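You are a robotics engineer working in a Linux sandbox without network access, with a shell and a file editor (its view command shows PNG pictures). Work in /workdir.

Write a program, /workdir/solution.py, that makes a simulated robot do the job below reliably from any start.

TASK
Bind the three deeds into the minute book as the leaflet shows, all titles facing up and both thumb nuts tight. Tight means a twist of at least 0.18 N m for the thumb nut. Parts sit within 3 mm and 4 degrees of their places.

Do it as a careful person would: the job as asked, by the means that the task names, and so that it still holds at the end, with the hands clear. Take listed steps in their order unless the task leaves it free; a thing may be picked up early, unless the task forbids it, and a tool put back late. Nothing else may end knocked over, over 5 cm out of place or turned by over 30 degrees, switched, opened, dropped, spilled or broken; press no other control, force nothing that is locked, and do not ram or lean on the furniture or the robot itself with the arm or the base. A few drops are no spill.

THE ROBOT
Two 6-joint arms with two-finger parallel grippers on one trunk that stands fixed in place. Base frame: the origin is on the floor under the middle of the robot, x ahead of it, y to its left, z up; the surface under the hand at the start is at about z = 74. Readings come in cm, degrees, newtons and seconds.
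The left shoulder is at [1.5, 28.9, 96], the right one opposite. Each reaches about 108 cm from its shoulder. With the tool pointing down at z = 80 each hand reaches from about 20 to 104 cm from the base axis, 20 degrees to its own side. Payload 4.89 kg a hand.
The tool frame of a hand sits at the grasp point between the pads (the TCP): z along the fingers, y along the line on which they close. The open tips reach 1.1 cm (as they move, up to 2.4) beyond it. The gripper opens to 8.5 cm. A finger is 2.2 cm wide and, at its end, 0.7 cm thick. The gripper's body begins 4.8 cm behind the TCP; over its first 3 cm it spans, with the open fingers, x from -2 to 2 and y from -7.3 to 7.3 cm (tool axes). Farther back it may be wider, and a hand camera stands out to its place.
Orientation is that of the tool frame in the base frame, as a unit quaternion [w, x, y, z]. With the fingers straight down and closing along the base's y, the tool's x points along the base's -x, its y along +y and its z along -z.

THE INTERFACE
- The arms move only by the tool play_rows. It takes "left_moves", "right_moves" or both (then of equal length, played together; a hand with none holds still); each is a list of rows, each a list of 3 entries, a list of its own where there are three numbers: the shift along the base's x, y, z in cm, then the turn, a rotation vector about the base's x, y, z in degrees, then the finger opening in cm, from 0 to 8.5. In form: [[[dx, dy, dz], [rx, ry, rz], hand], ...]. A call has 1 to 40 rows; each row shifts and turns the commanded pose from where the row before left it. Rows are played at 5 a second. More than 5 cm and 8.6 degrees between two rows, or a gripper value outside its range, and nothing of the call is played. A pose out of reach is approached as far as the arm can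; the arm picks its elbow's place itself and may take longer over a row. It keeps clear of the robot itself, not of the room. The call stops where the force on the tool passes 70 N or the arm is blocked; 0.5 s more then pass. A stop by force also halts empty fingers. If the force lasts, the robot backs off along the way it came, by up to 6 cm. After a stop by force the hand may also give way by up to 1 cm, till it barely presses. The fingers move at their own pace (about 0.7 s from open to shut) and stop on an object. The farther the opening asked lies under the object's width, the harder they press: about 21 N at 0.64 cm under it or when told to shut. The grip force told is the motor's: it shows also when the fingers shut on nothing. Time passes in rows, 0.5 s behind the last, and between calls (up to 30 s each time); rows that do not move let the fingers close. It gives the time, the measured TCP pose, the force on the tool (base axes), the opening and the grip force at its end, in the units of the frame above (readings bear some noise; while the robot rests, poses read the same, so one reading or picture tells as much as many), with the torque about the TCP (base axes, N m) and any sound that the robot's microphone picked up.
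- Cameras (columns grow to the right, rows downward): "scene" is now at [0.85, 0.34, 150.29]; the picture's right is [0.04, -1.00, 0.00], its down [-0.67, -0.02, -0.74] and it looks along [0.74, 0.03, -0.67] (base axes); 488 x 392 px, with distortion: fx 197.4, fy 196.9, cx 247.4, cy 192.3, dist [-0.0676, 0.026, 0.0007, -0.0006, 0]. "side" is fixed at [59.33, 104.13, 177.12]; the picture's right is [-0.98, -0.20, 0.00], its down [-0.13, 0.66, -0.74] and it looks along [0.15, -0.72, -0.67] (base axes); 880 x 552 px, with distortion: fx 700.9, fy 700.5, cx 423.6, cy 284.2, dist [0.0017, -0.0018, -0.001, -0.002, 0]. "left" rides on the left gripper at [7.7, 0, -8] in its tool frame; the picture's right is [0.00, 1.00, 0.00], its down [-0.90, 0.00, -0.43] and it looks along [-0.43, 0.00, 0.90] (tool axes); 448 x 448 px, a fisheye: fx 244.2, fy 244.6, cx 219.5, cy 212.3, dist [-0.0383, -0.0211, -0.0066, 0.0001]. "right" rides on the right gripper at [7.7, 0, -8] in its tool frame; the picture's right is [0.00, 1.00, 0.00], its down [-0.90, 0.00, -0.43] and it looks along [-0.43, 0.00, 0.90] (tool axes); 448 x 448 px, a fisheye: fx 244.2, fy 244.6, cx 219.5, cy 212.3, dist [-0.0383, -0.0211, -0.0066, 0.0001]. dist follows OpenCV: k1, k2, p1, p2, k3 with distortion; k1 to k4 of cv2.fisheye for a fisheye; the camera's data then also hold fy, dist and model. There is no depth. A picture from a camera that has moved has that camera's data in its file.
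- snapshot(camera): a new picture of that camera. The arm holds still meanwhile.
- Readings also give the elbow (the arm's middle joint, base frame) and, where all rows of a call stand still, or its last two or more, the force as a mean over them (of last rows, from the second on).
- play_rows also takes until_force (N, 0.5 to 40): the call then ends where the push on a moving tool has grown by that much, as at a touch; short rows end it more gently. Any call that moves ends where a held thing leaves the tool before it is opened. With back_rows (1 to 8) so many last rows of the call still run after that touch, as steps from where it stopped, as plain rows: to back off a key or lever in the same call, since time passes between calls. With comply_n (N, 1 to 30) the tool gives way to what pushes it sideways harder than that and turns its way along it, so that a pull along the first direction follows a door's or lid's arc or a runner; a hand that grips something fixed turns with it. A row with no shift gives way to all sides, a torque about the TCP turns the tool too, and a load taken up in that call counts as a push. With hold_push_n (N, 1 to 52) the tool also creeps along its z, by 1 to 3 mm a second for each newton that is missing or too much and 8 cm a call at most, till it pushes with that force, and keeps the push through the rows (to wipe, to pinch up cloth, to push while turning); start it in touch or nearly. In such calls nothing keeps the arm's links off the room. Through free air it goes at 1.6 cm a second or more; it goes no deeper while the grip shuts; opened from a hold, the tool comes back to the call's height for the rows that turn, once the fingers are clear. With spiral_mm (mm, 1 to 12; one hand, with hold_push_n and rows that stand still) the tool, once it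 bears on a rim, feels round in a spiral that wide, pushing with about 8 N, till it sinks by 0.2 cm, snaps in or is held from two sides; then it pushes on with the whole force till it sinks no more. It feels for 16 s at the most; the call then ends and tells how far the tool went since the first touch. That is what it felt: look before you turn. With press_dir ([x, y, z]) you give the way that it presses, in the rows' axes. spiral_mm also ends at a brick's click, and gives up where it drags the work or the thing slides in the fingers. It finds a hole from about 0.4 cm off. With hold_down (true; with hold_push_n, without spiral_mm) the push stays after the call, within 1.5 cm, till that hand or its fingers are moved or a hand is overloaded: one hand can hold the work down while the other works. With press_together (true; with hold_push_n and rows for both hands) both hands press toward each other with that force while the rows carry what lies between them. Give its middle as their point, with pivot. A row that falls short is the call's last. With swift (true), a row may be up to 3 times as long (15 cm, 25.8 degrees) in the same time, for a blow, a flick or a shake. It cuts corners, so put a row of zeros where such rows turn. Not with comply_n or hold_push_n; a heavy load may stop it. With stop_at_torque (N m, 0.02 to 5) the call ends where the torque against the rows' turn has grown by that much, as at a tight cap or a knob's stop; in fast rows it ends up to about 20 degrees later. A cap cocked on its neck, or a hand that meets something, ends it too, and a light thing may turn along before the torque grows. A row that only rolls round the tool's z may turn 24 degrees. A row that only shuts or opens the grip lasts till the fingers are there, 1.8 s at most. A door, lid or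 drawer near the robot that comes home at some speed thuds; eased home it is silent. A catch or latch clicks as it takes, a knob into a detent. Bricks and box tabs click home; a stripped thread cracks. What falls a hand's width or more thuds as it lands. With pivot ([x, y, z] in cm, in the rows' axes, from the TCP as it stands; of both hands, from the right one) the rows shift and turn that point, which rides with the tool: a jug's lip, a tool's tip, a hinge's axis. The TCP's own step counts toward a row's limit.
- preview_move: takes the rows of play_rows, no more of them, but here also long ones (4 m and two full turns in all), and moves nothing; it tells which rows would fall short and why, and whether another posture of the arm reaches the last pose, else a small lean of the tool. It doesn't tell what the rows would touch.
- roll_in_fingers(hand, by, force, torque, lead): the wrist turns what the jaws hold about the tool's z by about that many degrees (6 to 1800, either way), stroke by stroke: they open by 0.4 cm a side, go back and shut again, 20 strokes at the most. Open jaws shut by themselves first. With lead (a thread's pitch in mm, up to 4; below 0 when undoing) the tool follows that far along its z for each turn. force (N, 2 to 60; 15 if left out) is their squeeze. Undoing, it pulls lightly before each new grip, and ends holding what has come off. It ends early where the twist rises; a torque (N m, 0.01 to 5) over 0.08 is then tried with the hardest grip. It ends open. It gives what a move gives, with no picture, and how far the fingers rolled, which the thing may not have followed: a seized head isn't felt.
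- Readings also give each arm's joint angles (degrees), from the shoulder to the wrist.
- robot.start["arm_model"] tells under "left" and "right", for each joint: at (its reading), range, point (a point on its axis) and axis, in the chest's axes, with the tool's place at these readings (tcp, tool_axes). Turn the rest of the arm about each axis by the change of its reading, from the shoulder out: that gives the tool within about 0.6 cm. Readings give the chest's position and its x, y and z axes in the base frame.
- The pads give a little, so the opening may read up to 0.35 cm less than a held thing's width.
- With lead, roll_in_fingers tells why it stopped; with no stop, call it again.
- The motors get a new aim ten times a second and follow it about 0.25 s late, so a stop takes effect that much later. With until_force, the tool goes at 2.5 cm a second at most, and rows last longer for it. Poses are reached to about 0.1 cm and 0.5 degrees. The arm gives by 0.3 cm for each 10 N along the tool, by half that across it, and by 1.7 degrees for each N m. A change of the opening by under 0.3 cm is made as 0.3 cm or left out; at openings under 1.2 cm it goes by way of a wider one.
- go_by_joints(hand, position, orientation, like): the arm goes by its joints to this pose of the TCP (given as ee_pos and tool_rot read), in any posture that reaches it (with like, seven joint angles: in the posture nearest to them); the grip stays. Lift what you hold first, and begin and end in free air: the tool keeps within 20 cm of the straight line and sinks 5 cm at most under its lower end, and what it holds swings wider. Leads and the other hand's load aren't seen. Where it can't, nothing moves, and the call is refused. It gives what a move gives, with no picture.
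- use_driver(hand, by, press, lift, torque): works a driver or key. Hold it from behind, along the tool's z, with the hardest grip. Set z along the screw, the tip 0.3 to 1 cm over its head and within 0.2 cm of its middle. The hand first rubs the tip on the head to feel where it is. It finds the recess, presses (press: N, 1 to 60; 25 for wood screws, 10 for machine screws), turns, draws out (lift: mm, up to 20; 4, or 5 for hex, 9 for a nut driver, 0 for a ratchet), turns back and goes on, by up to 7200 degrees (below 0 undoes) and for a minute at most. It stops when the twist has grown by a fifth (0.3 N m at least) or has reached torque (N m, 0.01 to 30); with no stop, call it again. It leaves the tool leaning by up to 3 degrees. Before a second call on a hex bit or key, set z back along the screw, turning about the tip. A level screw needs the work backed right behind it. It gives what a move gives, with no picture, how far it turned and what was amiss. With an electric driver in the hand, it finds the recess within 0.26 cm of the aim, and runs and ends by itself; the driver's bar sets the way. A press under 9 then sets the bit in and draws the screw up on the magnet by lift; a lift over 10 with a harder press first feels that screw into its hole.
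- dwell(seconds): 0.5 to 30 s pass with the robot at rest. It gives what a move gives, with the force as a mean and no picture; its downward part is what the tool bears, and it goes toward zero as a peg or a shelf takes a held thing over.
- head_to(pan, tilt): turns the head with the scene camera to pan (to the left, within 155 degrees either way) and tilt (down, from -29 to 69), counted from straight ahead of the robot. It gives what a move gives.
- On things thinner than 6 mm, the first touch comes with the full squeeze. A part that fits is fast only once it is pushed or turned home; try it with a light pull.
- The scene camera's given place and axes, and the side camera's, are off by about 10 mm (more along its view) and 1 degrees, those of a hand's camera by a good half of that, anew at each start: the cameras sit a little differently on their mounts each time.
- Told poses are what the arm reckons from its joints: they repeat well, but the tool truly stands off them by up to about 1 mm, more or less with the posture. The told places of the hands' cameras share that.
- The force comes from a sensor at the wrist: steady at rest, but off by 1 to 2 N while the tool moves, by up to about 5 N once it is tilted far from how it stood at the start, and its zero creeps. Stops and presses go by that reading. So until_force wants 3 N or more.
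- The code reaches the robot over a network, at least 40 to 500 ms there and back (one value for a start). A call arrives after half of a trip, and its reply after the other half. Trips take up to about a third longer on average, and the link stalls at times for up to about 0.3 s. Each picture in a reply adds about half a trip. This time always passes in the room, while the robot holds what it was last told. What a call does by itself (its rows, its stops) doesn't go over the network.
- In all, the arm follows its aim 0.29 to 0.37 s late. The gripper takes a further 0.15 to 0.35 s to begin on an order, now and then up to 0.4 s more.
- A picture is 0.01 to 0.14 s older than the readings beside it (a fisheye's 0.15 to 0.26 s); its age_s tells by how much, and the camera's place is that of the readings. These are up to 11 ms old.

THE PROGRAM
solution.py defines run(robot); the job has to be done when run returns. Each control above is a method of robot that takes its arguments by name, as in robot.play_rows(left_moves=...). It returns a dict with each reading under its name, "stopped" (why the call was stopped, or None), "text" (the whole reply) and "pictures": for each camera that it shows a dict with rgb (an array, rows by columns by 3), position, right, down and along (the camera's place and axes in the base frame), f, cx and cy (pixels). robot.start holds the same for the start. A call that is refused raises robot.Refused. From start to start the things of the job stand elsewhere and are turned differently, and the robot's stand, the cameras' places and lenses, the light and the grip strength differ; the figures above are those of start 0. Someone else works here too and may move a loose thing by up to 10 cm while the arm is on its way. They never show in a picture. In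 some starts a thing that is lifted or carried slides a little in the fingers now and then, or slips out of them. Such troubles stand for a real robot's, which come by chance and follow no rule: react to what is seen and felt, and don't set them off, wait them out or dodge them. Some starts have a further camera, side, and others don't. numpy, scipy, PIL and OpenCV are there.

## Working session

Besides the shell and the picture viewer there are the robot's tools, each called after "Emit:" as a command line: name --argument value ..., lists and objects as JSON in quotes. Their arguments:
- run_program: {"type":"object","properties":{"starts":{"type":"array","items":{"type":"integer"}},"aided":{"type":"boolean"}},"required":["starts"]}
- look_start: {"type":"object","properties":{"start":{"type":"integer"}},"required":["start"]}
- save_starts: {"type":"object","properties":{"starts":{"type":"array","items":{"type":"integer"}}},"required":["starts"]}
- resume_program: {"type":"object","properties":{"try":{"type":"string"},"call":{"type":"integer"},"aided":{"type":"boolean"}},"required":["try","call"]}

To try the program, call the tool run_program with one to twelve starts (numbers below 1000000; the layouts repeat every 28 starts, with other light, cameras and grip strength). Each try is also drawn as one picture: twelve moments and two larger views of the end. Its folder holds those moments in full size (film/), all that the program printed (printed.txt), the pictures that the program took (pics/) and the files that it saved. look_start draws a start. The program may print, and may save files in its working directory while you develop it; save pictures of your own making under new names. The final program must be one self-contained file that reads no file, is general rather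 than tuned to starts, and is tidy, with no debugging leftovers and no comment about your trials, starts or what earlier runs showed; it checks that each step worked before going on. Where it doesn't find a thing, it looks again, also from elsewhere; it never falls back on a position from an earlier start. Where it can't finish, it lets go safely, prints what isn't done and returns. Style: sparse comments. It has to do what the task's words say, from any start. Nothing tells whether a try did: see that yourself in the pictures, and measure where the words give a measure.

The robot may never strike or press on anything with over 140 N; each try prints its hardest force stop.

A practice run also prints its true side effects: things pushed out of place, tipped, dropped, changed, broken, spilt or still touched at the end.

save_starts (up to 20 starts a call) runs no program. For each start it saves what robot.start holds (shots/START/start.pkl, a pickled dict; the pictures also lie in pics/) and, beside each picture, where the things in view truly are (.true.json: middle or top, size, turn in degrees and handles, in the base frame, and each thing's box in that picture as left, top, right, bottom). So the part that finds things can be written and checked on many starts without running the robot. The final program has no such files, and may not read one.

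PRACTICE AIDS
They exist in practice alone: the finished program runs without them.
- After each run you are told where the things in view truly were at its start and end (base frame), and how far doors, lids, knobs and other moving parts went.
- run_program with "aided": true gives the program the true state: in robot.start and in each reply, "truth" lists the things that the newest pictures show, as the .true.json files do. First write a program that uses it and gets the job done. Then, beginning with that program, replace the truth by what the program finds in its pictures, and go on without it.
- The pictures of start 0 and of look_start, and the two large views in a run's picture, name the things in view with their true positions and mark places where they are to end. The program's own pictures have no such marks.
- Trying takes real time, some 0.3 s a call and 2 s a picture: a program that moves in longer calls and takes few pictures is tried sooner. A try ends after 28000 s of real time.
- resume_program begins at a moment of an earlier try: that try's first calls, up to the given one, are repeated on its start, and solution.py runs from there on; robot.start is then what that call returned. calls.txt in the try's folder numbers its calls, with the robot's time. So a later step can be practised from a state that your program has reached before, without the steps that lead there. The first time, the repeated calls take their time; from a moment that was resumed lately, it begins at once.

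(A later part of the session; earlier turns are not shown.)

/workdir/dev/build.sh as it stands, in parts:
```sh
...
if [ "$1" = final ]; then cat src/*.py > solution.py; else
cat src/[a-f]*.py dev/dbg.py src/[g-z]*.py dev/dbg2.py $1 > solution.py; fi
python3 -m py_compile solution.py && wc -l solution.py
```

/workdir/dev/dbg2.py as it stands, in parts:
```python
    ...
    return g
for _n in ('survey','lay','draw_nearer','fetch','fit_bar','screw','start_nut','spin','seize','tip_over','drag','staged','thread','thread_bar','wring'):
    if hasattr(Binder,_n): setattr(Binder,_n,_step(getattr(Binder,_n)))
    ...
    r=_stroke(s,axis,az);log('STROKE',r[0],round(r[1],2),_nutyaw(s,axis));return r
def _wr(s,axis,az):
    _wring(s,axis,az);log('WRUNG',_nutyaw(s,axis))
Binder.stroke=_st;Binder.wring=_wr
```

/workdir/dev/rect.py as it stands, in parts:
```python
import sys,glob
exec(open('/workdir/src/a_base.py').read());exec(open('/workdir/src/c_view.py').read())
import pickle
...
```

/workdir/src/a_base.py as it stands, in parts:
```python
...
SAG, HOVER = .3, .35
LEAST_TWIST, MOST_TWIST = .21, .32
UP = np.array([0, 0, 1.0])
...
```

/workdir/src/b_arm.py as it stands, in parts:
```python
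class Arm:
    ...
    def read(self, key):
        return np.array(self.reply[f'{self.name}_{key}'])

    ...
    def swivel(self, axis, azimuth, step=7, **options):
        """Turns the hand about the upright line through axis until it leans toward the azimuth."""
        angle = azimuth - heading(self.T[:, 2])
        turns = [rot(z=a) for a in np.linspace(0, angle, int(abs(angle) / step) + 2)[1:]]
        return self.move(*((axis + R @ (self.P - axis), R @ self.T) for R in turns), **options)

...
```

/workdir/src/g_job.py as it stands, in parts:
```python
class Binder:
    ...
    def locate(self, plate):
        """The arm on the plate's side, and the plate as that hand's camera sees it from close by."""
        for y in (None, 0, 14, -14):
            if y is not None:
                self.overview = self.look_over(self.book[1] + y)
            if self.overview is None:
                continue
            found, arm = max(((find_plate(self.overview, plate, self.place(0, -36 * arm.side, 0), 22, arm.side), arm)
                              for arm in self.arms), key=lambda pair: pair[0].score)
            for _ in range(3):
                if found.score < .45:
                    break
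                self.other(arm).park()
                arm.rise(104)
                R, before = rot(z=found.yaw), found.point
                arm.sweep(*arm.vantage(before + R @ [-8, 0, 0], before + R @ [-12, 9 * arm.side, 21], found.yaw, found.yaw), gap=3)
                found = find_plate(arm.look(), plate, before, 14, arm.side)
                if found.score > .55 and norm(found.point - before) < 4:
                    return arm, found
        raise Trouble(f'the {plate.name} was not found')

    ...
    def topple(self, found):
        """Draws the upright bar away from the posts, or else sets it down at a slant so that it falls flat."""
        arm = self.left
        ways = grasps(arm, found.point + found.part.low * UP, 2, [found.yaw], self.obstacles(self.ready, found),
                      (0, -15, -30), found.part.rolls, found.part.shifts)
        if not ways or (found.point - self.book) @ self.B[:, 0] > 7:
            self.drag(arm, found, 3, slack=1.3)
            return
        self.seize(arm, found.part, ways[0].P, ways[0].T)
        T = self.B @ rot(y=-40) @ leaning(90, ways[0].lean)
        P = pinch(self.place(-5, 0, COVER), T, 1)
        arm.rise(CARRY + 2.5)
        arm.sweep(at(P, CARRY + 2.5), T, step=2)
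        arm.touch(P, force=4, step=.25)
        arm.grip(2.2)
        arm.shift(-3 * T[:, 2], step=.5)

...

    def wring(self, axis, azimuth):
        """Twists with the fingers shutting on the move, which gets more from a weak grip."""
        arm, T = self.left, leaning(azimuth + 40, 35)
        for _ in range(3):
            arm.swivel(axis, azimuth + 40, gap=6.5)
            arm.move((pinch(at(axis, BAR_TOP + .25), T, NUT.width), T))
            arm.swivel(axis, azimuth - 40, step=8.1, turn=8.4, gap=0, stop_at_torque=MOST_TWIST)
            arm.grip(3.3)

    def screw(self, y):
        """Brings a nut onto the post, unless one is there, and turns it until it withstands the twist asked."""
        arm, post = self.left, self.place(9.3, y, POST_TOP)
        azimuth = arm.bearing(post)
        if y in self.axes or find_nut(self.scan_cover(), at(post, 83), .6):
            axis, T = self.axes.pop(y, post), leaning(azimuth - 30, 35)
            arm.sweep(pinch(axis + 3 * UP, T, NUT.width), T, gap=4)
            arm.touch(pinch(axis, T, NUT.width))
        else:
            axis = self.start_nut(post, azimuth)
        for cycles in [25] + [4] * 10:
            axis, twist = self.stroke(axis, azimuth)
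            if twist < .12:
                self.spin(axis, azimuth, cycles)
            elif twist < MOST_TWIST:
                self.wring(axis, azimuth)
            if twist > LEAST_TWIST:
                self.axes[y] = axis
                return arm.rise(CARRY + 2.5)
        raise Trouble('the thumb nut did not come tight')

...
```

```bash
cd /workdir && python3 - <<'E'
def sub(f,a,b):
    s=open(f).read();assert s.count(a)==1,(f,a);open(f,'w').write(s.replace(a,b))
g='src/g_job.py'
sub('src/a_base.py',"LEAST_TWIST, MOST_TWIST = .21, .32","LEAST_TWIST, MOST_TWIST = .19, .32")
sub(g,"2, [found.yaw], self.obstacles","2, [found.yaw - 180], self.obstacles")
sub(g,"(0, -15, -30), found.part.rolls","(0, 15, 30), found.part.rolls")
sub(g,"def wring(self, axis, azimuth):","def wring(self, axis, azimuth, times):")
sub(g,"""        for _ in range(3):
            arm.swivel(axis, azimuth + 40, gap=6.5)""","""        for _ in range(times):
            arm.swivel(axis, azimuth + 40, gap=6.5)""")
sub(g,"self.wring(axis, azimuth)","self.wring(axis, azimuth, 1 + round(60 * (MOST_TWIST - twist)))")
sub('dev/dbg2.py',"def _wr(s,axis,az):\n    _wring(s,axis,az)","def _wr(s,axis,az,n):\n    _wring(s,axis,az,n)")
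sub('dev/dbg2.py',"'thread_bar','wring')","'thread_bar','wring','topple')")
E
(python3 dev/fake.py $(seq 84 97) > w/fa.txt 2>&1 & python3 dev/fake.py $(seq 98 111) > w/fb.txt 2>&1; wait); cat w/fa.txt w/fb.txt | paste - - - | cut -c1-260 | grep -v -E "left 3; TOPPLED \[[^]]*\];The deeds.*\[\]"; dev/build.sh dev/audit2.py
```

```text
1292 solution.py
```

Emit:
run_program --starts '[305,341,343,344,346,348,350,351,354,356,359,362]' --aided true

```text
start 305: the program ran to its end; ended at 1546 s after 819 calls; force stops 0; side effects: none; picture: runs/042_start305/film.png
truly, at the start (base frame, cm): yellow punched deed middle [84.5, -37.2, 85.5], turned 17.0 degrees; green punched deed middle [85.6, 30.5, 85.5], turned 164.0 degrees; blue punched deed middle [81.9, -28.5, 85.5], turned 17.0 degrees; red book cover middle [88.0, 39.1, 86.0], turned 164.0 degrees; clamp bar middle [66.3, 17.6, 74.5], turned 102.0 degrees; thumb nut middle [79.2, 22.7, 74.8], turned -27.0 degrees; thumb nut middle [80.5, -17.4, 74.8], turned -160.0 degrees; back board middle [83.5, 1.6, 81.2], turned -96.0 degrees; deed holder middle [83.2, -32.9, 77.0], turned -73.0 degrees
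truly, at the end (base frame, cm): yellow punched deed middle [83.4, 1.6, 79.7], turned -96.0 degrees; green punched deed middle [83.4, 1.7, 80.3], turned -96.0 degrees; red book cover middle [83.5, 1.7, 81.4], turned -96.0 degrees; clamp bar middle [92.6, 0.8, 82.1], turned 84.0 degrees; thumb nut middle [93.0, 4.7, 83.4], turned 38.0 degrees; thumb nut middle [92.2, -3.2, 83.4], turned 172.0 degrees; back board middle [83.4, 1.7, 81.2], turned -96.0 degrees; leaflet middle [115.5, 6.0, 87.3], turned -81.0 degrees; deed holder middle [86.8, 34.8, 77.0], turned -106.0 degrees; deed holder middle [83.3, -33.0, 77.0], turned -74.0 degrees
The deeds are bound and both nuts are tight.
END [('yellow', [83.4, 1.6, 79.7]), ('green ', [83.5, 1.7, 80.3]), ('blue p', [83.5, 1.7, 80.9]), ('red bo', [83.5, 1.7, 81.4]), ('clamp ', [92.6, 0.8, 82.1])]
AUDIT -4 [('undone', -95)] [-41]0.02 0.05 0.05 [-32]0.06 0.03 0.05 [-24]0.02 0.05 0.07 [-15]0.10 0.18 0.21 [-9]0.20 0.22 0.29 [-5]0.27 0.30 0.29 [-4]0.25 0.21 0.24 [-3]0.16 0.27 0.19 [-2]0.22 0.17 -0.01
AUDIT 4 [('undone', -40)] [-38]-0.01 -0.00 0.04 [-29]0.02 0.02 0.05 [-20]0.03 0.07 0.10 [-15]0.10 0.19 0.19 [-8]0.24 0.24 0.25 [-6]0.20 0.23 0.27 [-5]0.26 0.31 0.30 [-3]0.31 0.26 0.19 [-2]0.26 0.09

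start 341: the program ran to its end; ended at 1359 s after 811 calls; force stops 0; side effects: none; picture: runs/042_start341/film.png
truly, at the start (base frame, cm): yellow punched deed middle [89.1, -13.3, 85.5], turned 3.0 degrees; green punched deed middle [86.1, 51.2, 85.5], turned 173.0 degrees; blue punched deed middle [88.6, -4.3, 85.5], turned 3.0 degrees; red book cover middle [87.3, 60.2, 86.0], turned 173.0 degrees; clamp bar middle [72.2, 26.6, 74.5], turned -60.0 degrees; thumb nut middle [67.3, 50.2, 74.8], turned -144.0 degrees; thumb nut middle [89.6, 4.0, 74.8], turned 20.0 degrees; back board middle [88.9, 24.2, 81.2], turned -86.0 degrees; deed holder middle [86.7, 55.7, 77.0], turned -97.0 degrees
truly, at the end (base frame, cm): yellow punched deed middle [88.8, 24.2, 79.7], turned -86.0 degrees; green punched deed middle [88.8, 24.1, 80.3], turned -86.0 degrees; blue punched deed middle [88.8, 24.2, 80.9], turned -86.0 degrees; red book cover middle [88.9, 24.2, 81.4], turned -87.0 degrees; clamp bar middle [98.0, 24.7, 82.1], turned -86.0 degrees; thumb nut middle [97.7, 28.8, 83.4], turned -167.0 degrees; thumb nut middle [98.3, 20.8, 83.4], turned 100.0 degrees; back board middle [88.8, 24.2, 81.2], turned -86.0 degrees; leaflet middle [119.7, 36.0, 87.3], turned -79.0 degrees; deed holder middle [86.7, 55.7, 77.0], turned -97.0 degrees; deed holder middle [88.8, -8.6, 77.0], turned -86.0 degrees
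The deeds are bound and both nuts are tight.
END [('yellow', [88.9, 24.2, 79.7]), ('green ', [88.9, 24.1, 80.3]), ('blue p', [88.9, 24.2, 80.9]), ('red bo', [89.0, 24.2, 81.4]), ('clamp ', [98.1, 24.6, 82.1])]
AUDIT -4 [('undone', -89)] [-40]0.03 0.03 0.04 [-31]0.07 0.06 0.06 [-22]0.06 0.09 0.05 [-13]0.11 0.15 0.18 [-7]0.18 0.22 0.19 [-5]0.25 0.16 0.23 [-4]0.26 0.23 0.15 [-4]0.13 0.15 0.10 [-4]0.12 0.09
AUDIT 4 [('undone', -70)] [-42]0.02 0.06 -0.01 [-32]0.04 0.08 0.05 [-24]0.04 0.02 0.06 [-15]0.11 0.14 0.20 [-10]0.18 0.22 0.21 [-7]0.21 0.24 0.27 [-6]0.27 0.11 0.20 [-6]0.15 0.26 0.20 [-5]0.10 -0.06

start 343: the program ran to its end; ended at 1167 s after 700 calls; force stops 0; side effects: none; picture: runs/042_start343/film.png
truly, at the start (base frame, cm): yellow punched deed middle [80.6, -17.8, 85.5], turned 16.0 degrees; green punched deed middle [85.0, 45.9, 85.5], turned 177.0 degrees; blue punched deed middle [78.1, -9.2, 85.5], turned 16.0 degrees; red book cover middle [85.4, 54.9, 86.0], turned 177.0 degrees; clamp bar middle [69.2, 24.6, 74.5], turned -116.0 degrees; thumb nut middle [95.4, 63.7, 74.8], turned -44.0 degrees; thumb nut middle [68.4, 8.2, 74.8], turned -100.0 degrees; deed holder middle [79.3, -13.5, 77.0], turned -74.0 degrees; back board middle [86.5, 20.2, 81.2], turned -95.0 degrees
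truly, at the end (base frame, cm): yellow punched deed middle [86.5, 20.0, 79.7], turned -95.0 degrees; green punched deed middle [86.5, 20.0, 80.3], turned -95.0 degrees; blue punched deed middle [86.5, 20.0, 80.9], turned -95.0 degrees; red book cover middle [86.5, 20.2, 81.4], turned -95.0 degrees; clamp bar middle [95.7, 19.3, 82.1], turned -95.0 degrees; thumb nut middle [95.9, 23.3, 83.4], turned 120.0 degrees; thumb nut middle [95.3, 15.4, 83.4], turned -119.0 degrees; back board middle [86.4, 20.1, 81.2], turned -95.0 degrees; leaflet middle [116.7, 26.2, 87.3], turned -83.0 degrees; deed holder middle [85.2, 50.3, 77.0], turned -92.0 degrees; deed holder middle [79.3, -13.5, 77.0], turned -74.0 degrees
the left arm did not get through (stopped in row 6 (left hand): the held thing left the tool; the commanded pose is now the measured one); trying again
the left arm did not get through (stopped in row 3 (left hand): the held thing left the tool; the commanded pose is now the measured one); trying again
The deeds are bound and both nuts are tight.
END [('yellow', [86.5, 20.1, 79.7]), ('green ', [86.4, 20.1, 80.3]), ('blue p', [86.4, 20.1, 80.9]), ('red bo', [86.4, 20.3, 81.4]), ('clamp ', [95.6, 19.4, 82.1])]
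AUDIT -4 [('undone', -78)] [-42]-0.05 -0.06 -0.02 [-33]0.01 -0.01 0.00 [-24]-0.04 -0.00 0.12 [-16]0.14 0.14 0.24 [-8]0.24 0.33 0.32 [-5]0.40 0.22 0.25 [-5]0.17 0.23 0.21 [-5]0.18 0.13 0.17 [-5]0.32 0.29
AUDIT 4 [('undone', -58)] [-42]0.01 0.02 -0.04 [-33]-0.03 0.03 0.03 [-24]0.03 0.10 0.06 [-15]0.09 0.22 0.18 [-11]0.15 0.19 0.25 [-11]0.14 0.15 0.24 [-9]0.30 0.24 0.41 [-3]0.36 0.29 0.26 [-2]0.41 0.36 0.34

start 344: the program ran to its end; ended at 1480 s after 851 calls; force stops 0; side effects: none; picture: runs/042_start344/film.png
truly, at the start (base frame, cm): yellow punched deed middle [86.4, -8.4, 85.5], turned 4.0 degrees; green punched deed middle [80.1, 55.3, 85.5], turned -161.0 degrees; blue punched deed middle [85.8, 0.6, 85.5], turned 4.0 degrees; red book cover middle [77.2, 63.9, 86.0], turned -161.0 degrees; clamp bar middle [61.4, 23.4, 74.5], turned -76.0 degrees; thumb nut middle [61.0, 50.8, 74.8], turned 14.0 degrees; thumb nut middle [67.9, -0.7, 74.8], turned -16.0 degrees; back board middle [79.0, 29.4, 81.2], turned -87.0 degrees
truly, at the end (base frame, cm): yellow punched deed middle [79.1, 29.4, 79.7], turned -87.0 degrees; green punched deed middle [79.1, 29.3, 80.3], turned -87.0 degrees; blue punched deed middle [79.1, 29.4, 80.9], turned -87.0 degrees; red book cover middle [79.1, 29.4, 81.4], turned -87.0 degrees; clamp bar middle [88.2, 29.9, 82.1], turned -87.0 degrees; thumb nut middle [88.0, 33.9, 83.4], turned -23.0 degrees; thumb nut middle [88.4, 25.9, 83.4], turned 7.0 degrees; back board middle [79.0, 29.4, 81.2], turned -87.0 degrees; leaflet middle [109.4, 39.9, 87.3], turned -80.0 degrees; deed holder middle [78.6, 59.6, 77.0], turned -71.0 degrees; deed holder middle [86.1, -3.8, 77.0], turned -86.0 degrees
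The deeds are bound and both nuts are tight.
END [('yellow', [79.1, 29.4, 79.7]), ('green ', [79.1, 29.3, 80.3]), ('blue p', [79.1, 29.4, 80.9]), ('red bo', [79.1, 29.4, 81.4]), ('clamp ', [88.3, 29.8, 82.1])]
AUDIT -4 [('undone', -39)] [-36]0.01 0.03 0.04 [-27]0.08 0.06 0.01 [-18]0.06 0.07 0.15 [-11]0.13 0.12 0.18 [-8]0.22 0.20 0.22 [-6]0.22 0.24 0.22 [-4]0.20 0.27 0.16 [-4]0.17 0.12 0.09 [-4]0.10 0.08 0.10
AUDIT 4 [('undone', -2)] [-2]0.20 0.19 0.22 [-2]0.15 0.13 0.12 [-2]0.08 0.11 0.12 [-2]0.17 0.27 0.23 [-1]0.23 0.17 0.20 [-1]0.23 0.25 0.19 [-1]0.15 0.15 0.08 [-1]0.11 0.08 0.13 [-1]0.14 0.16

start 346: the program ran to its end; ended at 1289 s after 768 calls; force stops 0; side effects: none; picture: runs/042_start346/film.png
truly, at the start (base frame, cm): yellow punched deed middle [86.9, -14.0, 85.5], turned -9.0 degrees; green punched deed middle [80.5, 52.6, 85.5], turned 159.0 degrees; blue punched deed middle [88.3, -5.1, 85.5], turned -9.0 degrees; red book cover middle [83.7, 61.0, 86.0], turned 159.0 degrees; clamp bar middle [66.3, 12.0, 74.5], turned -97.0 degrees; thumb nut middle [66.1, 34.6, 74.8], turned -37.0 degrees; thumb nut middle [87.2, 4.0, 74.8], turned -78.0 degrees; back board middle [83.4, 23.6, 81.2], turned -89.0 degrees; deed holder middle [87.6, -9.5, 77.0], turned -99.0 degrees; deed holder middle [82.1, 56.8, 77.0], turned -111.0 degrees
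truly, at the end (base frame, cm): yellow punched deed middle [83.3, 23.5, 79.7], turned -89.0 degrees; green punched deed middle [83.3, 23.5, 80.3], turned -89.0 degrees; blue punched deed middle [83.4, 23.5, 80.9], turned -89.0 degrees; red book cover middle [83.3, 23.5, 81.4], turned -89.0 degrees; clamp bar middle [92.5, 23.7, 82.1], turned -89.0 degrees; thumb nut middle [92.4, 27.7, 83.4], turned -69.0 degrees; thumb nut middle [92.6, 19.7, 83.4], turned -8.0 degrees; back board middle [83.3, 23.5, 81.2], turned -89.0 degrees; leaflet middle [117.0, 26.8, 87.3], turned -98.0 degrees; deed holder middle [82.2, 56.9, 77.0], turned -110.0 degrees; deed holder middle [87.6, -9.5, 77.0], turned -100.0 degrees
the right arm did not get through (stopped in row 6 (right hand): the held thing left the tool; the commanded pose is now the measured one); trying again
the right arm did not get through (stopped in row 5 (right hand): the held thing left the tool; the commanded pose is now the measured one); trying again
The deeds are bound and both nuts are tight.
END [('yellow', [83.4, 23.6, 79.7]), ('green ', [83.4, 23.5, 80.3]), ('blue p', [83.4, 23.5, 80.9]), ('red bo', [83.4, 23.5, 81.4]), ('clamp ', [92.6, 23.7, 82.1])]
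AUDIT -4 [('undone', -64)] [-42]0.03 0.03 0.04 [-33]0.03 0.01 0.02 [-24]0.05 0.08 0.11 [-16]0.16 0.11 0.06 [-14]0.05 0.16 0.19 [-11]0.14 0.16 0.29 [-7]0.23 0.29 0.30 [-4]0.28 0.26 0.27 [-3]0.23 0.25
AUDIT 4 [('undone', -37)] [-34]0.06 0.01 0.07 [-25]0.09 0.12 0.09 [-16]0.15 0.25 0.27 [-11]0.20 0.27 0.23 [-8]0.28 0.32 0.22 [-7]0.29 0.20 0.24 [-7]0.20 0.10 0.12 [-7]0.08 0.05 0.16 [-6]0.19 0.40 0.25

start 348: the program ran to its end; ended at 1459 s after 849 calls; force stops 0; side effects: none; picture: runs/042_start348/film.png
truly, at the start (base frame, cm): yellow punched deed middle [73.9, -33.2, 85.5], turned -14.0 degrees; green punched deed middle [85.5, 30.0, 85.5], turned 171.0 degrees; blue punched deed middle [76.1, -24.4, 85.5], turned -14.0 degrees; red book cover middle [86.9, 38.9, 86.0], turned 171.0 degrees; clamp bar middle [67.4, 8.3, 74.5], turned 78.0 degrees; thumb nut middle [69.3, 25.8, 74.8], turned 93.0 degrees; thumb nut middle [66.5, -4.3, 74.8], turned 148.0 degrees; deed holder middle [75.0, -28.8, 77.0], turned -104.0 degrees
truly, at the end (base frame, cm): yellow punched deed middle [84.2, 1.9, 79.7], turned -97.0 degrees; green punched deed middle [84.2, 1.9, 80.3], turned -97.0 degrees; red book cover middle [84.2, 1.9, 81.4], turned -97.0 degrees; clamp bar middle [93.2, 0.7, 82.1], turned 83.0 degrees; thumb nut middle [92.8, -3.2, 83.4], turned 47.0 degrees; thumb nut middle [93.8, 4.7, 83.4], turned 150.0 degrees; back board middle [84.2, 1.9, 81.2], turned -97.0 degrees; leaflet middle [116.4, 6.6, 87.3], turned -112.0 degrees; deed holder middle [86.2, 34.4, 77.0], turned -98.0 degrees; deed holder middle [75.0, -28.8, 77.0], turned -104.0 degrees
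The deeds are bound and both nuts are tight.
END [('yellow', [84.2, 1.9, 79.7]), ('green ', [84.2, 1.9, 80.3]), ('blue p', [84.3, 1.9, 80.9]), ('red bo', [84.3, 1.9, 81.4]), ('clamp ', [93.3, 0.7, 82.1])]
AUDIT -4 [('undone', -99)] [-41]0.04 0.03 0.05 [-32]0.05 0.04 0.05 [-23]0.03 0.04 0.09 [-14]0.13 0.18 0.23 [-8]0.24 0.28 0.24 [-7]0.25 0.26 0.21 [-6]0.13 0.14 0.07 [-6]0.12 0.08 0.14 [-6]0.10 0.23 0.24
AUDIT 4 [('undone', -80)] [-43]0.01 -0.04 0.02 [-33]0.02 0.02 0.05 [-25]0.05 0.12 0.14 [-16]0.23 0.25 0.26 [-11]0.29 0.22 0.24 [-10]0.17 0.19 0.12 [-10]0.16 0.15 0.18 [-10]0.18 0.26 0.21 [-10]0.31 0.26

start 350: the program ran to its end; ended at 1532 s after 903 calls; force stops 0; side effects: none; picture: runs/042_start350/film.png
truly, at the start (base frame, cm): yellow punched deed middle [77.2, -13.3, 85.5], turned 2.0 degrees; green punched deed middle [78.7, 42.4, 85.5], turned -175.0 degrees; blue punched deed middle [76.9, -4.3, 85.5], turned 2.0 degrees; red book cover middle [77.8, 51.4, 86.0], turned -175.0 degrees; clamp bar middle [62.2, 17.9, 74.5], turned -71.0 degrees; thumb nut middle [58.2, 45.7, 74.8], turned 16.0 degrees; thumb nut middle [75.0, -26.9, 74.8], turned 167.0 degrees; deed holder middle [77.1, -8.8, 77.0], turned -88.0 degrees; back board middle [79.2, 19.7, 81.2], turned -84.0 degrees
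truly, at the end (base frame, cm): yellow punched deed middle [79.1, 19.6, 79.7], turned -84.0 degrees; green punched deed middle [79.1, 19.6, 80.3], turned -84.0 degrees; blue punched deed middle [79.2, 19.6, 80.9], turned -84.0 degrees; red book cover middle [79.2, 19.6, 81.4], turned -84.0 degrees; clamp bar middle [88.4, 20.5, 82.1], turned -84.0 degrees; thumb nut middle [87.9, 24.6, 83.4], turned -38.0 degrees; thumb nut middle [88.7, 16.6, 83.4], turned 177.0 degrees; back board middle [79.2, 19.7, 81.2], turned -84.0 degrees; leaflet middle [110.1, 13.9, 87.3], turned -91.0 degrees; deed holder middle [78.2, 46.9, 77.0], turned -85.0 degrees; deed holder middle [77.1, -8.8, 77.0], turned -89.0 degrees
the left arm did not get through (stopped in row 5 (left hand): the held thing left the tool; the commanded pose is now the measured one); trying again
the left arm did not get through (stopped in row 4 (left hand): the held thing left the tool; the commanded pose is now the measured one); trying again
the left arm did not get through (stopped in row 1 (left hand): the held thing left the tool; the commanded pose is now the measured one); trying again
the left arm did not get through (stopped in row 1 (left hand): the held thing left the tool; the commanded pose is now the measured one); trying again
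The deeds are bound and both nuts are tight.
END [('yellow', [79.1, 19.7, 79.7]), ('green ', [79.1, 19.7, 80.3]), ('blue p', [79.2, 19.7, 80.9]), ('red bo', [79.2, 19.7, 81.4]), ('clamp ', [88.4, 20.6, 82.1])]
AUDIT -4 [('undone', -52)] [-42]0.03 0.02 0.02 [-33]0.05 0.04 0.08 [-24]0.10 0.06 0.11 [-15]0.17 0.16 0.17 [-12]0.23 0.25 0.24 [-9]0.18 0.29 0.29 [-6]0.31 0.28 0.27 [-6]0.23 0.21 0.13 [-6]0.15 -0.04
AUDIT 4 [('undone', -39)] [-36]0.00 0.02 0.00 [-27]0.02 0.01 0.06 [-18]0.09 0.12 0.08 [-13]0.17 0.18 0.26 [-7]0.31 0.33 0.24 [-5]0.27 0.25 0.25 [-4]0.26 0.31 0.19 [-4]0.22 0.20 0.15 [-4]0.14 0.16 0.16

start 351: the program ran to its end; ended at 1102 s after 652 calls; force stops 0; side effects: none; picture: runs/042_start351/film.png
truly, at the start (base frame, cm): yellow punched deed middle [90.7, -24.2, 85.5], turned -7.0 degrees; green punched deed middle [78.1, 41.9, 85.5], turned 168.0 degrees; blue punched deed middle [91.8, -15.2, 85.5], turned -7.0 degrees; red book cover middle [79.9, 50.7, 86.0], turned 168.0 degrees; clamp bar middle [67.6, 23.5, 74.5], turned -77.0 degrees; thumb nut middle [65.1, -3.7, 74.8], turned -122.0 degrees; thumb nut middle [86.1, -6.9, 74.8], turned -106.0 degrees; back board middle [82.8, 12.1, 81.2], turned -89.0 degrees
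truly, at the end (base frame, cm): yellow punched deed middle [82.7, 12.2, 79.7], turned -89.0 degrees; green punched deed middle [82.8, 12.2, 80.3], turned -89.0 degrees; blue punched deed middle [82.7, 12.2, 80.9], turned -89.0 degrees; red book cover middle [82.8, 12.3, 81.4], turned -89.0 degrees; clamp bar middle [92.0, 12.4, 82.1], turned -89.0 degrees; thumb nut middle [92.0, 8.4, 83.4], turned -153.0 degrees; thumb nut middle [91.9, 16.4, 83.4], turned 47.0 degrees; back board middle [82.7, 12.2, 81.2], turned -89.0 degrees; leaflet middle [113.0, 16.5, 87.3], turned -69.0 degrees; deed holder middle [79.0, 46.3, 77.0], turned -102.0 degrees; deed holder middle [91.2, -19.8, 77.0], turned -97.0 degrees
the right arm did not get through (stopped in row 3 (right hand): the held thing left the tool; the commanded pose is now the measured one); trying again
The deeds are bound and both nuts are tight.
END [('yellow', [82.8, 12.1, 79.7]), ('green ', [82.9, 12.2, 80.3]), ('blue p', [82.8, 12.1, 80.9]), ('red bo', [82.9, 12.2, 81.4]), ('clamp ', [92.1, 12.3, 82.1])]
AUDIT -4 [('undone', -58)] [-42]-0.01 0.01 -0.01 [-33]0.02 -0.01 0.02 [-24]0.04 0.10 0.15 [-16]0.11 0.16 0.14 [-14]0.18 0.24 0.27 [-8]0.32 0.36 0.35 [-2]0.45 0.41 0.40 [1]0.42
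AUDIT 4 [('undone', -78)] [-43]0.01 0.02 0.03 [-34]0.02 0.04 0.02 [-25]0.02 0.06 0.13 [-16]0.18 0.24 0.29 [-7]0.28 0.39 0.39 [-2]0.43 0.41 0.42 [-1]0.45 0.48 0.45 [0]0.45

start 354: the program ran to its end; ended at 1069 s after 536 calls; force stops 0; side effects: none; picture: runs/042_start354/film.png
truly, at the start (base frame, cm): yellow punched deed middle [86.8, -14.4, 85.5], turned -11.0 degrees; green punched deed middle [83.0, 55.0, 85.5], turned 172.0 degrees; blue punched deed middle [88.6, -5.5, 85.5], turned -11.0 degrees; red book cover middle [84.3, 63.9, 86.0], turned 172.0 degrees; clamp bar middle [71.2, 12.8, 74.5], turned -112.0 degrees; thumb nut middle [93.2, 46.0, 74.8], turned -63.0 degrees; thumb nut middle [85.0, 3.6, 74.8], turned 84.0 degrees; back board middle [86.9, 25.0, 81.2], turned -87.0 degrees
truly, at the end (base frame, cm): yellow punched deed middle [87.0, 24.9, 79.7], turned -87.0 degrees; green punched deed middle [87.0, 24.9, 80.3], turned -87.0 degrees; blue punched deed middle [87.0, 25.0, 80.9], turned -88.0 degrees; red book cover middle [87.0, 25.0, 81.4], turned -88.0 degrees; clamp bar middle [96.1, 25.3, 82.1], turned -87.0 degrees; thumb nut middle [86.3, 9.9, 82.8], turned -169.0 degrees; thumb nut middle [96.3, 21.3, 83.4], turned 134.0 degrees; back board middle [86.9, 24.9, 81.2], turned -88.0 degrees; leaflet middle [114.5, 31.8, 87.3], turned -96.0 degrees
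the tipped nut is not where it was seen; trying again
no thumb nut was found; trying again
the tipped nut is not where it was seen; trying again
no thumb nut was found; trying again
the tipped nut is not where it was seen; no more tries
Not done: screw on the left nut, tighten both nuts evenly, clear the hands
END [('yellow', [87.0, 24.9, 79.7]), ('green ', [87.0, 24.9, 80.3]), ('blue p', [87.0, 25.0, 80.9]), ('red bo', [87.0, 25.0, 81.4]), ('clamp ', [96.2, 25.3, 82.1])]
AUDIT -4 [('undone', -54)] [-43]0.05 0.08 0.05 [-34]0.07 0.09 0.08 [-27]0.07 0.11 0.12 [-19]0.10 0.11 0.15 [-12]0.16 0.22 0.25 [-5]0.31 0.27 0.15 [-3]0.13 0.18 0.22 [-2]0.21 0.19 0.18 [-2]0.14 0.13
audit failed TypeError("'NoneType' object is not subscriptable")

start 356: the program ran to its end; ended at 1111 s after 669 calls; force stops 0; side effects: none; picture: runs/042_start356/film.png
truly, at the start (base frame, cm): yellow punched deed middle [84.1, -12.6, 85.5], turned -6.0 degrees; green punched deed middle [84.0, 55.0, 85.5], turned -168.0 degrees; blue punched deed middle [85.1, -3.6, 85.5], turned -6.0 degrees; red book cover middle [82.0, 63.8, 86.0], turned -168.0 degrees; clamp bar middle [66.0, 31.1, 74.5], turned 93.0 degrees; thumb nut middle [66.8, 45.0, 74.8], turned -85.0 degrees; thumb nut middle [79.5, -20.3, 74.8], turned 151.0 degrees; back board middle [82.8, 23.9, 81.2], turned -91.0 degrees; deed holder middle [84.6, -8.1, 77.0], turned -96.0 degrees
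truly, at the end (base frame, cm): yellow punched deed middle [82.8, 23.9, 79.7], turned -91.0 degrees; green punched deed middle [82.8, 23.9, 80.3], turned -92.0 degrees; blue punched deed middle [82.9, 23.9, 80.9], turned -92.0 degrees; red book cover middle [82.8, 23.9, 81.4], turned -92.0 degrees; clamp bar middle [92.0, 23.6, 82.1], turned -91.0 degrees; thumb nut middle [92.1, 27.7, 83.4], turned 176.0 degrees; thumb nut middle [91.9, 19.7, 83.4], turned 144.0 degrees; back board middle [82.8, 23.9, 81.2], turned -91.0 degrees; leaflet middle [115.3, 21.6, 87.3], turned -104.0 degrees; deed holder middle [83.0, 59.4, 77.0], turned -78.0 degrees; deed holder middle [84.6, -8.1, 77.0], turned -96.0 degrees
the back board was not seen well enough; trying again
The deeds are bound and both nuts are tight.
END [('yellow', [82.8, 23.9, 79.7]), ('green ', [82.8, 23.9, 80.3]), ('blue p', [82.9, 23.9, 80.9]), ('red bo', [82.9, 23.9, 81.4]), ('clamp ', [92.0, 23.6, 82.1])]
AUDIT -4 [('undone', -36)] [-33]0.03 0.04 -0.01 [-24]-0.00 0.06 0.13 [-16]0.15 0.22 0.23 [-11]0.21 0.32 0.36 [-4]0.34 0.28 0.24 [-4]0.26 0.27 0.34 [-3]0.32 0.22 0.27 [-3]0.16 0.20 0.12 [-3]0.19 0.13 0.21
AUDIT 4 [('undone', -60)] [-43]0.03 0.08 0.04 [-33]0.04 0.06 0.03 [-25]0.02 0.13 0.12 [-17]0.10 0.18 0.18 [-15]0.16 0.14 0.15 [-12]0.26 0.30 0.30 [-8]0.33 0.38 0.31 [-5]0.27 0.37 0.35 [-4]0.35 0.35

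start 359: the program ran to its end; ended at 1475 s after 853 calls; force stops 0; side effects: none; picture: runs/042_start359/film.png
truly, at the start (base frame, cm): yellow punched deed middle [86.3, -20.2, 85.5], turned -7.0 degrees; green punched deed middle [88.1, 47.3, 85.5], turned -177.0 degrees; blue punched deed middle [87.3, -11.3, 85.5], turned -7.0 degrees; red book cover middle [87.6, 56.3, 86.0], turned -177.0 degrees; clamp bar middle [66.6, 2.3, 74.5], turned -114.0 degrees; thumb nut middle [71.6, 38.7, 74.8], turned 83.0 degrees; thumb nut middle [84.2, -3.9, 74.8], turned -79.0 degrees; back board middle [83.6, 17.7, 81.2], turned -91.0 degrees; deed holder middle [86.8, -15.8, 77.0], turned -97.0 degrees
truly, at the end (base frame, cm): yellow punched deed middle [83.6, 17.7, 79.7], turned -91.0 degrees; green punched deed middle [83.6, 17.6, 80.3], turned -91.0 degrees; blue punched deed middle [83.6, 17.7, 80.9], turned -91.0 degrees; red book cover middle [83.6, 17.6, 81.4], turned -91.0 degrees; clamp bar middle [92.7, 17.5, 82.1], turned -91.0 degrees; thumb nut middle [92.8, 21.5, 83.4], turned 95.0 degrees; thumb nut middle [92.7, 13.5, 83.4], turned -179.0 degrees; back board middle [83.6, 17.6, 81.2], turned -91.0 degrees; leaflet middle [117.0, 10.2, 87.3], turned -99.0 degrees; deed holder middle [87.9, 51.8, 77.0], turned -87.0 degrees; deed holder middle [86.8, -15.8, 77.0], turned -97.0 degrees
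the left arm did not get through (stopped in row 1 (left hand): the held thing left the tool; the commanded pose is now the measured one); trying again
The deeds are bound and both nuts are tight.
END [('yellow', [83.6, 17.7, 79.7]), ('green ', [83.6, 17.6, 80.3]), ('blue p', [83.6, 17.7, 80.9]), ('red bo', [83.7, 17.6, 81.4]), ('clamp ', [92.8, 17.5, 82.1])]
AUDIT -4 [('undone', -40)] [-36]0.02 0.01 -0.00 [-27]0.06 0.02 0.05 [-18]0.08 0.11 0.15 [-14]0.11 0.13 0.15 [-8]0.21 0.17 0.18 [-7]0.25 0.24 0.25 [-6]0.21 0.22 0.22 [-5]0.13 0.11 0.12 [-5]0.11 0.09
AUDIT 4 [('undone', -3)] [-3]0.23 0.21 0.26 [-3]0.22 0.25 0.27 [-3]0.15 0.13 0.06 [-3]0.08 0.12 0.12 [-3]0.11 0.15 0.18 [-2]0.16 0.17 0.25 [-2]0.21 0.24 0.15 [-2]0.19 0.15 -0.00 [-2]0.10 0.02 0.07

start 362: the program ran to its end; ended at 1349 s after 676 calls; force stops 0; side effects: none; picture: runs/042_start362/film.png
truly, at the start (base frame, cm): yellow punched deed middle [74.1, -28.9, 85.5], turned -6.0 degrees; green punched deed middle [91.2, 34.0, 85.5], turned 180.0 degrees; blue punched deed middle [75.0, -19.9, 85.5], turned -6.0 degrees; red book cover middle [91.3, 43.0, 86.0], turned 180.0 degrees; clamp bar middle [66.0, 6.2, 74.5], turned 77.0 degrees; thumb nut middle [89.2, 25.5, 74.8], turned -80.0 degrees; thumb nut middle [63.5, -5.4, 74.8], turned 174.0 degrees; deed holder middle [74.5, -24.4, 77.0], turned -96.0 degrees; back board middle [82.3, 5.5, 81.2], turned -96.0 degrees
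truly, at the end (base frame, cm): yellow punched deed middle [82.3, 5.6, 79.7], turned -96.0 degrees; green punched deed middle [82.3, 5.6, 80.3], turned -96.0 degrees; red book cover middle [82.4, 5.5, 81.4], turned -96.0 degrees; clamp bar middle [91.5, 4.6, 82.1], turned 84.0 degrees; thumb nut middle [91.9, 8.5, 83.4], turned 170.0 degrees; thumb nut middle [91.0, 0.6, 83.4], turned 124.0 degrees; back board middle [82.3, 5.5, 81.2], turned -96.0 degrees; leaflet middle [105.7, -9.8, 87.3], turned -94.0 degrees; deed holder middle [91.3, 38.9, 77.0], turned -89.0 degrees; deed holder middle [74.5, -24.4, 77.0], turned -96.0 degrees
the left arm did not get through (stopped in row 5 (left hand): the held thing left the tool; the commanded pose is now the measured one); trying again
the clamp bar was missed; trying again
The deeds are bound and both nuts are tight.
END [('yellow', [82.4, 5.5, 79.7]), ('green ', [82.4, 5.5, 80.3]), ('blue p', [82.4, 5.5, 80.9]), ('red bo', [82.4, 5.4, 81.4]), ('clamp ', [91.5, 4.5, 82.1])]
AUDIT -4 [('undone', -78)] [-42]0.03 0.07 -0.02 [-32]0.00 0.11 0.08 [-24]0.02 0.10 0.12 [-15]0.20 0.26 0.32 [-8]0.36 0.36 0.37 [-3]0.40 0.45 0.42 [-3]0.36 0.49 0.41 [-1]0.38 0.30 0.17 [-1]0.28 0.32 0.46
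AUDIT 4 [('undone', -49)] [-43]0.01 0.02 0.04 [-34]0.03 -0.00 0.10 [-24]0.08 0.05 0.09 [-16]0.20 0.23 0.15 [-12]0.20 0.21 0.34 [-7]0.31 0.33 0.37 [-1]0.43 0.45 0.45 [0]0.41
```

```bash
cd /workdir && sed -E 's/yellow punched.*(clamp bar)/\1/; s/back board.*//' runs/042_start354/log.txt > w/l.txt; grep -n -E "STEP|SAY|LOOK|FIND find_nut" w/l.txt | sed -n '/v030/,$p' | cut -c1-230 | head -90
```

```text
194:LOOK v030 left | clamp bar [71.2, 12.8, 74.5] y-112.0 t0.0 z[74.0, 75.0]; thumb nut [93.2, 46.0, 74.8] y-63.0 t0.0 z[74.0, 75.6]; thumb nut [85.0, 3.6, 74.8] y84.0 t0.0 z[74.0, 75.6]; 
195:FIND find_nut Found(point=([93.45, 45.78, 74.  ]), yaw=0, score=np.float32(0.999248), part=thumb nut) 0.3s
196:FIND find_nut None 0.0s
198:STEP fetch thumb nut t=348
200:LOOK v031 left | clamp bar [71.2, 12.8, 74.5] y-112.0 t0.0 z[74.0, 75.0]; thumb nut [93.2, 46.0, 74.8] y-63.0 t0.0 z[74.0, 75.6]; thumb nut [85.0, 3.6, 74.8] y84.0 t0.0 z[74.0, 75.6]; 
201:FIND find_nut Found(point=([93.17, 45.86, 74.  ]), yaw=0, score=np.float32(0.984866), part=thumb nut) 0.2s
202:STEP seize left thumb nut t=355
214:LOOK v032 left | clamp bar [71.2, 12.8, 74.5] y-112.0 t0.0 z[74.0, 75.0]; thumb nut [87.1, 21.6, 82.4] y-153.0 t0.0 z[81.6, 83.2]; thumb nut [85.0, 3.6, 74.8] y84.0 t0.0 z[74.0, 75.6]; 
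215:FIND find_nut Found(point=([87.12, 21.63, 81.6 ]), yaw=0, score=np.float32(0.95193124), part=thumb nut) 0.2s
216:FIND find_nut None 0.0s
219:LOOK v033 left | clamp bar [71.2, 12.8, 74.5] y-112.0 t0.0 z[74.0, 75.0]; thumb nut [87.1, 21.6, 82.4] y-153.0 t0.0 z[81.6, 83.2]; thumb nut [85.0, 3.6, 74.8] y84.0 t0.0 z[74.0, 75.6]; 
220:FIND find_nut None 0.2s
223:LOOK v034 right | clamp bar [71.2, 12.8, 74.5] y-112.0 t0.0 z[74.0, 75.0]; thumb nut [87.1, 21.6, 82.4] y-153.0 t0.0 z[81.6, 83.2]; thumb nut [85.0, 3.6, 74.8] y84.0 t0.0 z[74.0, 75.6]; 
224:FIND find_nut Found(point=([85.11,  3.49, 74.  ]), yaw=0, score=np.float32(1.0), part=thumb nut) 0.3s
225:FIND find_nut None 0.0s
227:STEP fetch thumb nut t=390
230:LOOK v035 left | clamp bar [71.2, 12.8, 74.5] y-112.0 t0.0 z[74.0, 75.0]; thumb nut [87.1, 21.6, 82.4] y-153.0 t0.0 z[81.6, 83.2]; thumb nut [85.0, 3.6, 74.8] y84.0 t0.0 z[74.0, 75.6]; 
231:FIND find_nut Found(point=([85.23,  3.69, 74.  ]), yaw=0, score=np.float32(0.99153143), part=thumb nut) 0.2s
232:STEP seize left thumb nut t=401
243:LOOK v036 left | clamp bar [71.2, 12.8, 74.5] y-112.0 t0.0 z[74.0, 75.0]; thumb nut [87.1, 21.6, 82.4] y-153.0 t0.0 z[81.6, 83.2]; thumb nut [86.8, 28.4, 82.4] y159.0 t0.0 z[81.6, 83.2]; 
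244:FIND find_nut Found(point=([86.88, 28.59, 81.6 ]), yaw=0, score=np.float32(1.0), part=thumb nut) 0.2s
245:FIND find_nut Found(point=([87.12, 21.63, 81.6 ]), yaw=0, score=np.float32(0.91880023), part=thumb nut) 0.2s
247:STEP fit_bar t=427
249:LOOK v037 left | clamp bar [71.2, 12.8, 74.5] y-112.0 t0.0 z[74.0, 75.0]; thumb nut [87.1, 21.6, 82.4] y-153.0 t0.0 z[81.6, 83.2]; thumb nut [86.8, 28.4, 82.4] y159.0 t0.0 z[81.6, 83.2]; 
250:FIND find_nut Found(point=([86.88, 28.55, 81.6 ]), yaw=0, score=np.float32(1.0), part=thumb nut) 0.2s
251:FIND find_nut Found(point=([87.16, 21.63, 81.6 ]), yaw=0, score=np.float32(0.92018676), part=thumb nut) 0.2s
253:STEP thread_bar t=429
254:STEP staged clamp bar 92.26608732850784 t=429
256:LOOK v038 left | clamp bar [71.2, 12.8, 74.5] y-112.0 t0.0 z[74.0, 75.0]; thumb nut [87.1, 21.6, 82.4] y-153.0 t0.0 z[81.6, 83.2]; thumb nut [86.8, 28.4, 82.4] y159.0 t0.0 z[81.6, 83.2]; 
257:FIND find_nut Found(point=([86.88, 28.59, 81.6 ]), yaw=0, score=np.float32(1.0), part=thumb nut) 0.2s
258:FIND find_nut Found(point=([87.16, 21.63, 81.6 ]), yaw=0, score=np.float32(0.91142887), part=thumb nut) 0.2s
262:LOOK v039 left | clamp bar [71.2, 12.8, 74.5] y-112.0 t0.0 z[74.0, 75.0]; thumb nut [87.1, 21.6, 82.4] y-153.0 t0.0 z[81.6, 83.2]; thumb nut [86.8, 28.4, 82.4] y159.0 t0.0 z[81.6, 83.2]; 
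264:FIND find_nut None 0.0s
266:STEP fetch clamp bar t=435
269:LOOK v040 right | clamp bar [71.2, 12.8, 74.5] y-112.0 t0.0 z[74.0, 75.0]; thumb nut [87.1, 21.6, 82.4] y-153.0 t0.0 z[81.6, 83.2]; thumb nut [86.8, 28.4, 82.4] y159.0 t0.0 z[81.6, 83.2]; 
271:STEP seize right clamp bar t=450
284:LOOK v041 left | clamp bar [79.4, 24.9, 82.1] y-87.0 t0.0 z[81.6, 82.6]; thumb nut [87.1, 21.6, 82.4] y-153.0 t0.0 z[81.6, 83.2]; thumb nut [86.8, 28.4, 82.4] y159.0 t0.0 z[81.6, 83.2]; 
285:FIND find_nut Found(point=([86.84, 28.59, 81.6 ]), yaw=0, score=np.float32(1.0), part=thumb nut) 0.2s
286:FIND find_nut Found(point=([87.12, 21.63, 81.6 ]), yaw=0, score=np.float32(0.92344487), part=thumb nut) 0.2s
289:LOOK v042 left | clamp bar [79.4, 24.9, 82.1] y-87.0 t0.0 z[81.6, 82.6]; thumb nut [87.1, 21.6, 82.4] y-153.0 t0.0 z[81.6, 83.2]; thumb nut [86.8, 28.4, 82.4] y159.0 t0.0 z[81.6, 83.2]; 
291:STEP seize left clamp bar t=489
300:STEP thread left left 1 0.2 t=501
301:LOOK v043 left | clamp bar [96.2, 25.6, 84.4] y-88.0 t1.0 z[83.7, 85.0]; thumb nut [87.1, 21.6, 82.4] y-153.0 t0.0 z[81.6, 83.2]; thumb nut [86.8, 28.4, 82.4] y159.0 t0.0 z[81.6, 83.2]; 
304:LOOK v044 left | clamp bar [96.3, 25.2, 84.1] y-87.0 t1.0 z[83.4, 84.7]; thumb nut [87.1, 21.6, 82.4] y-153.0 t0.0 z[81.6, 83.2]; thumb nut [86.8, 28.4, 82.4] y159.0 t0.0 z[81.6, 83.2]; 
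322:STEP screw -4 t=530
324:LOOK v045 left | clamp bar [96.1, 25.3, 82.1] y-87.0 t0.0 z[81.6, 82.6]; thumb nut [86.4, 10.3, 82.4] y106.0 t180.0 z[81.6, 83.2]; thumb nut [86.8, 28.5, 82.4] y158.0 t0.0 z[81.6, 83.2]; 
325:FIND find_nut Found(point=([86.88, 28.59, 81.6 ]), yaw=0, score=np.float32(1.0), part=thumb nut) 0.2s
326:FIND find_nut Found(point=([86.16, 10.31, 81.6 ]), yaw=0, score=np.float32(0.9947623), part=upturned nut) 0.2s
328:FIND find_nut None 0.0s
329:STEP start_nut -12.836757218063768 t=533
330:STEP staged thumb nut 7.163242781936232 t=533
332:LOOK v046 left | clamp bar [96.1, 25.3, 82.1] y-87.0 t0.0 z[81.6, 82.6]; thumb nut [86.4, 10.3, 82.4] y106.0 t180.0 z[81.6, 83.2]; thumb nut [86.8, 28.5, 82.4] y158.0 t0.0 z[81.6, 83.2]; 
333:FIND find_nut Found(point=([86.84, 28.59, 81.6 ]), yaw=0, score=np.float32(1.0), part=thumb nut) 0.2s
334:FIND find_nut Found(point=([86.16, 10.35, 81.6 ]), yaw=0, score=np.float32(0.99957913), part=upturned nut) 0.2s
337:LOOK v047 left | clamp bar [96.1, 25.3, 82.1] y-87.0 t0.0 z[81.6, 82.6]; thumb nut [86.4, 10.3, 82.4] y106.0 t180.0 z[81.6, 83.2]; thumb nut [86.8, 28.5, 82.4] y158.0 t0.0 z[81.6, 83.2]; 
338:FIND find_nut Found(point=([86.64, 28.55, 81.6 ]), yaw=0, score=np.float32(0.99618727), part=thumb nut) 0.1s
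339:STEP seize left thumb nut t=539
383:STEP spin -12.836757218063768 25 t=591
417:STEP wring -12.836757218063768 3 t=672
432:STEP screw 4 t=701
434:LOOK v048 left | clamp bar [96.1, 25.3, 82.1] y-87.0 t0.0 z[81.6, 82.6]; thumb nut [86.3, 10.3, 82.4] y106.0 t180.0 z[81.6, 83.2]; thumb nut [96.3, 21.3, 83.4] y132.0 t0.0 z[82.6, 84.2]; 
435:FIND find_nut Found(point=([86.04, 10.31, 81.6 ]), yaw=0, score=np.float32(1.0), part=upturned nut) 0.2s
436:FIND find_nut None 0.0s
438:FIND find_nut None 0.0s
439:STEP start_nut -7.966194952015793 t=704
440:STEP staged thumb nut 12.033805047984206 t=704
442:LOOK v049 left | clamp bar [96.1, 25.3, 82.1] y-87.0 t0.0 z[81.6, 82.6]; thumb nut [86.3, 10.3, 82.4] y106.0 t180.0 z[81.6, 83.2]; thumb nut [96.3, 21.3, 83.4] y132.0 t0.0 z[82.6, 84.2]; 
443:FIND find_nut Found(point=([86.12, 10.31, 81.6 ]), yaw=0, score=np.float32(0.99808717), part=upturned nut) 0.2s
444:FIND find_nut None 0.0s
447:LOOK v050 left | clamp bar [96.1, 25.3, 82.1] y-87.0 t0.0 z[81.6, 82.6]; thumb nut [86.3, 10.3, 82.4] y106.0 t180.0 z[81.6, 83.2]; thumb nut [96.3, 21.3, 83.4] y132.0 t0.0 z[82.6, 84.2]; 
448:FIND find_nut Found(point=([86.24, 10.15, 81.6 ]), yaw=0, score=np.float32(0.80928856), part=upturned nut) 0.1s
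449:STEP tip_over upturned nut 78.15985445142132 t=709
450:STEP seize left thumb nut t=709
460:LOOK v051 left | clamp bar [96.2, 25.3, 82.1] y-87.0 t0.0 z[81.6, 82.6]; thumb nut [86.3, 9.9, 82.8] y-169.0 t80.0 z[81.0, 84.6]; thumb nut [96.3, 21.3, 83.4] y132.0 t0.0 z[82.6, 84.2]; 
461:FIND find_nut None 0.0s
464:LOOK v052 left | clamp bar [96.2, 25.3, 82.1] y-87.0 t0.0 z[81.6, 82.6]; thumb nut [86.3, 9.9, 82.8] y-169.0 t80.0 z[81.0, 84.6]; thumb nut [96.3, 21.3, 83.4] y132.0 t0.0 z[82.6, 84.2]; 
465:FIND find_nut None 0.1s
468:LOOK v053 right | clamp bar [96.2, 25.3, 82.1] y-87.0 t0.0 z[81.6, 82.6]; thumb nut [86.3, 9.9, 82.8] y-169.0 t80.0 z[81.0, 84.6]; thumb nut [96.3, 21.3, 83.4] y132.0 t0.0 z[82.6, 84.2]; 
469:FIND find_nut None 0.1s
472:LOOK v054 left | clamp bar [96.2, 25.3, 82.1] y-87.0 t0.0 z[81.6, 82.6]; thumb nut [86.3, 9.9, 82.8] y-169.0 t80.0 z[81.0, 84.6]; thumb nut [96.3, 21.3, 83.4] y132.0 t0.0 z[82.6, 84.2];
473:FIND find_nut None 0.1s
476:LOOK v055 right | clamp bar [96.2, 25.3, 82.1] y-87.0 t0.0 z[81.6, 82.6]; thumb nut [86.3, 9.9, 82.8] y-169.0 t80.0 z[81.0, 84.6]; thumb nut [96.3, 21.3, 83.4] y132.0 t0.0 z[82.6, 84.2];
477:FIND find_nut None 0.1s
480:LOOK v056 left | clamp bar [96.2, 25.3, 82.1] y-87.0 t0.0 z[81.6, 82.6]; thumb nut [86.3, 9.9, 82.8] y-169.0 t80.0 z[81.0, 84.6]; thumb nut [96.3, 21.3, 83.4] y132.0 t0.0 z[82.6, 84.2]; 
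481:FIND find_nut Found(point=([92.92,  5.11, 74.  ]), yaw=140, score=np.float32(0.5436077), part=tipped nut) 0.3s
482:FIND find_nut None 0.0s
484:STEP fetch tipped nut t=762
486:LOOK v057 left | clamp bar [96.2, 25.3, 82.1] y-87.0 t0.0 z[81.6, 82.6]; thumb nut [86.3, 9.9, 82.8] y-169.0 t80.0 z[81.0, 84.6]; thumb nut [96.3, 21.3, 83.4] y132.0 t0.0 z[82.6, 84.2]; 
487:FIND find_nut None 0.0s
488:SAY the tipped nut is not where it was seen; trying again
```

```bash
cd /workdir && grep -h "fit_board" runs/042_start356/log.txt | cut -c1-200; grep -h "fit_board" runs/03[2-9]*/log.txt runs/042*/log.txt 2>/dev/null | grep -o "score=([0-9.]\{4\}" | cut -c8- | sort | head -20 | xargs
```

```text
FIND fit_board (Found(point=([82.91, 23.94, 79.4 ]), yaw=(-1.6149890381777048), score=(0.3557692307692308), part=None), ([-0.53, -0.09, -1.22, -0.39, -0.19,  0.71])) 1.2s
FIND fit_board (Found(point=([82.73, 23.94, 79.4 ]), yaw=(-1.794513108927024), score=(0.7548076923076923), part=None), ([-0.35, -0.21, -1.52, -0.65, -0.47,  0.74])) 1.2s
FIND fit_board (Found(point=([82.87, 23.92, 79.4 ]), yaw=(-1.4393122753617622), score=(0.9831730769230769), part=None), ([-0.25,  0.3 , -0.5 ,  0.14, -0.12, -0.39])) 1.1s
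0.19 0.35 0.75 0.77 0.83 0.83 0.84 0.84 0.85 0.87 0.87 0.88 0.89 0.90 0.91 0.91 0.91 0.91 0.91 0.92
```

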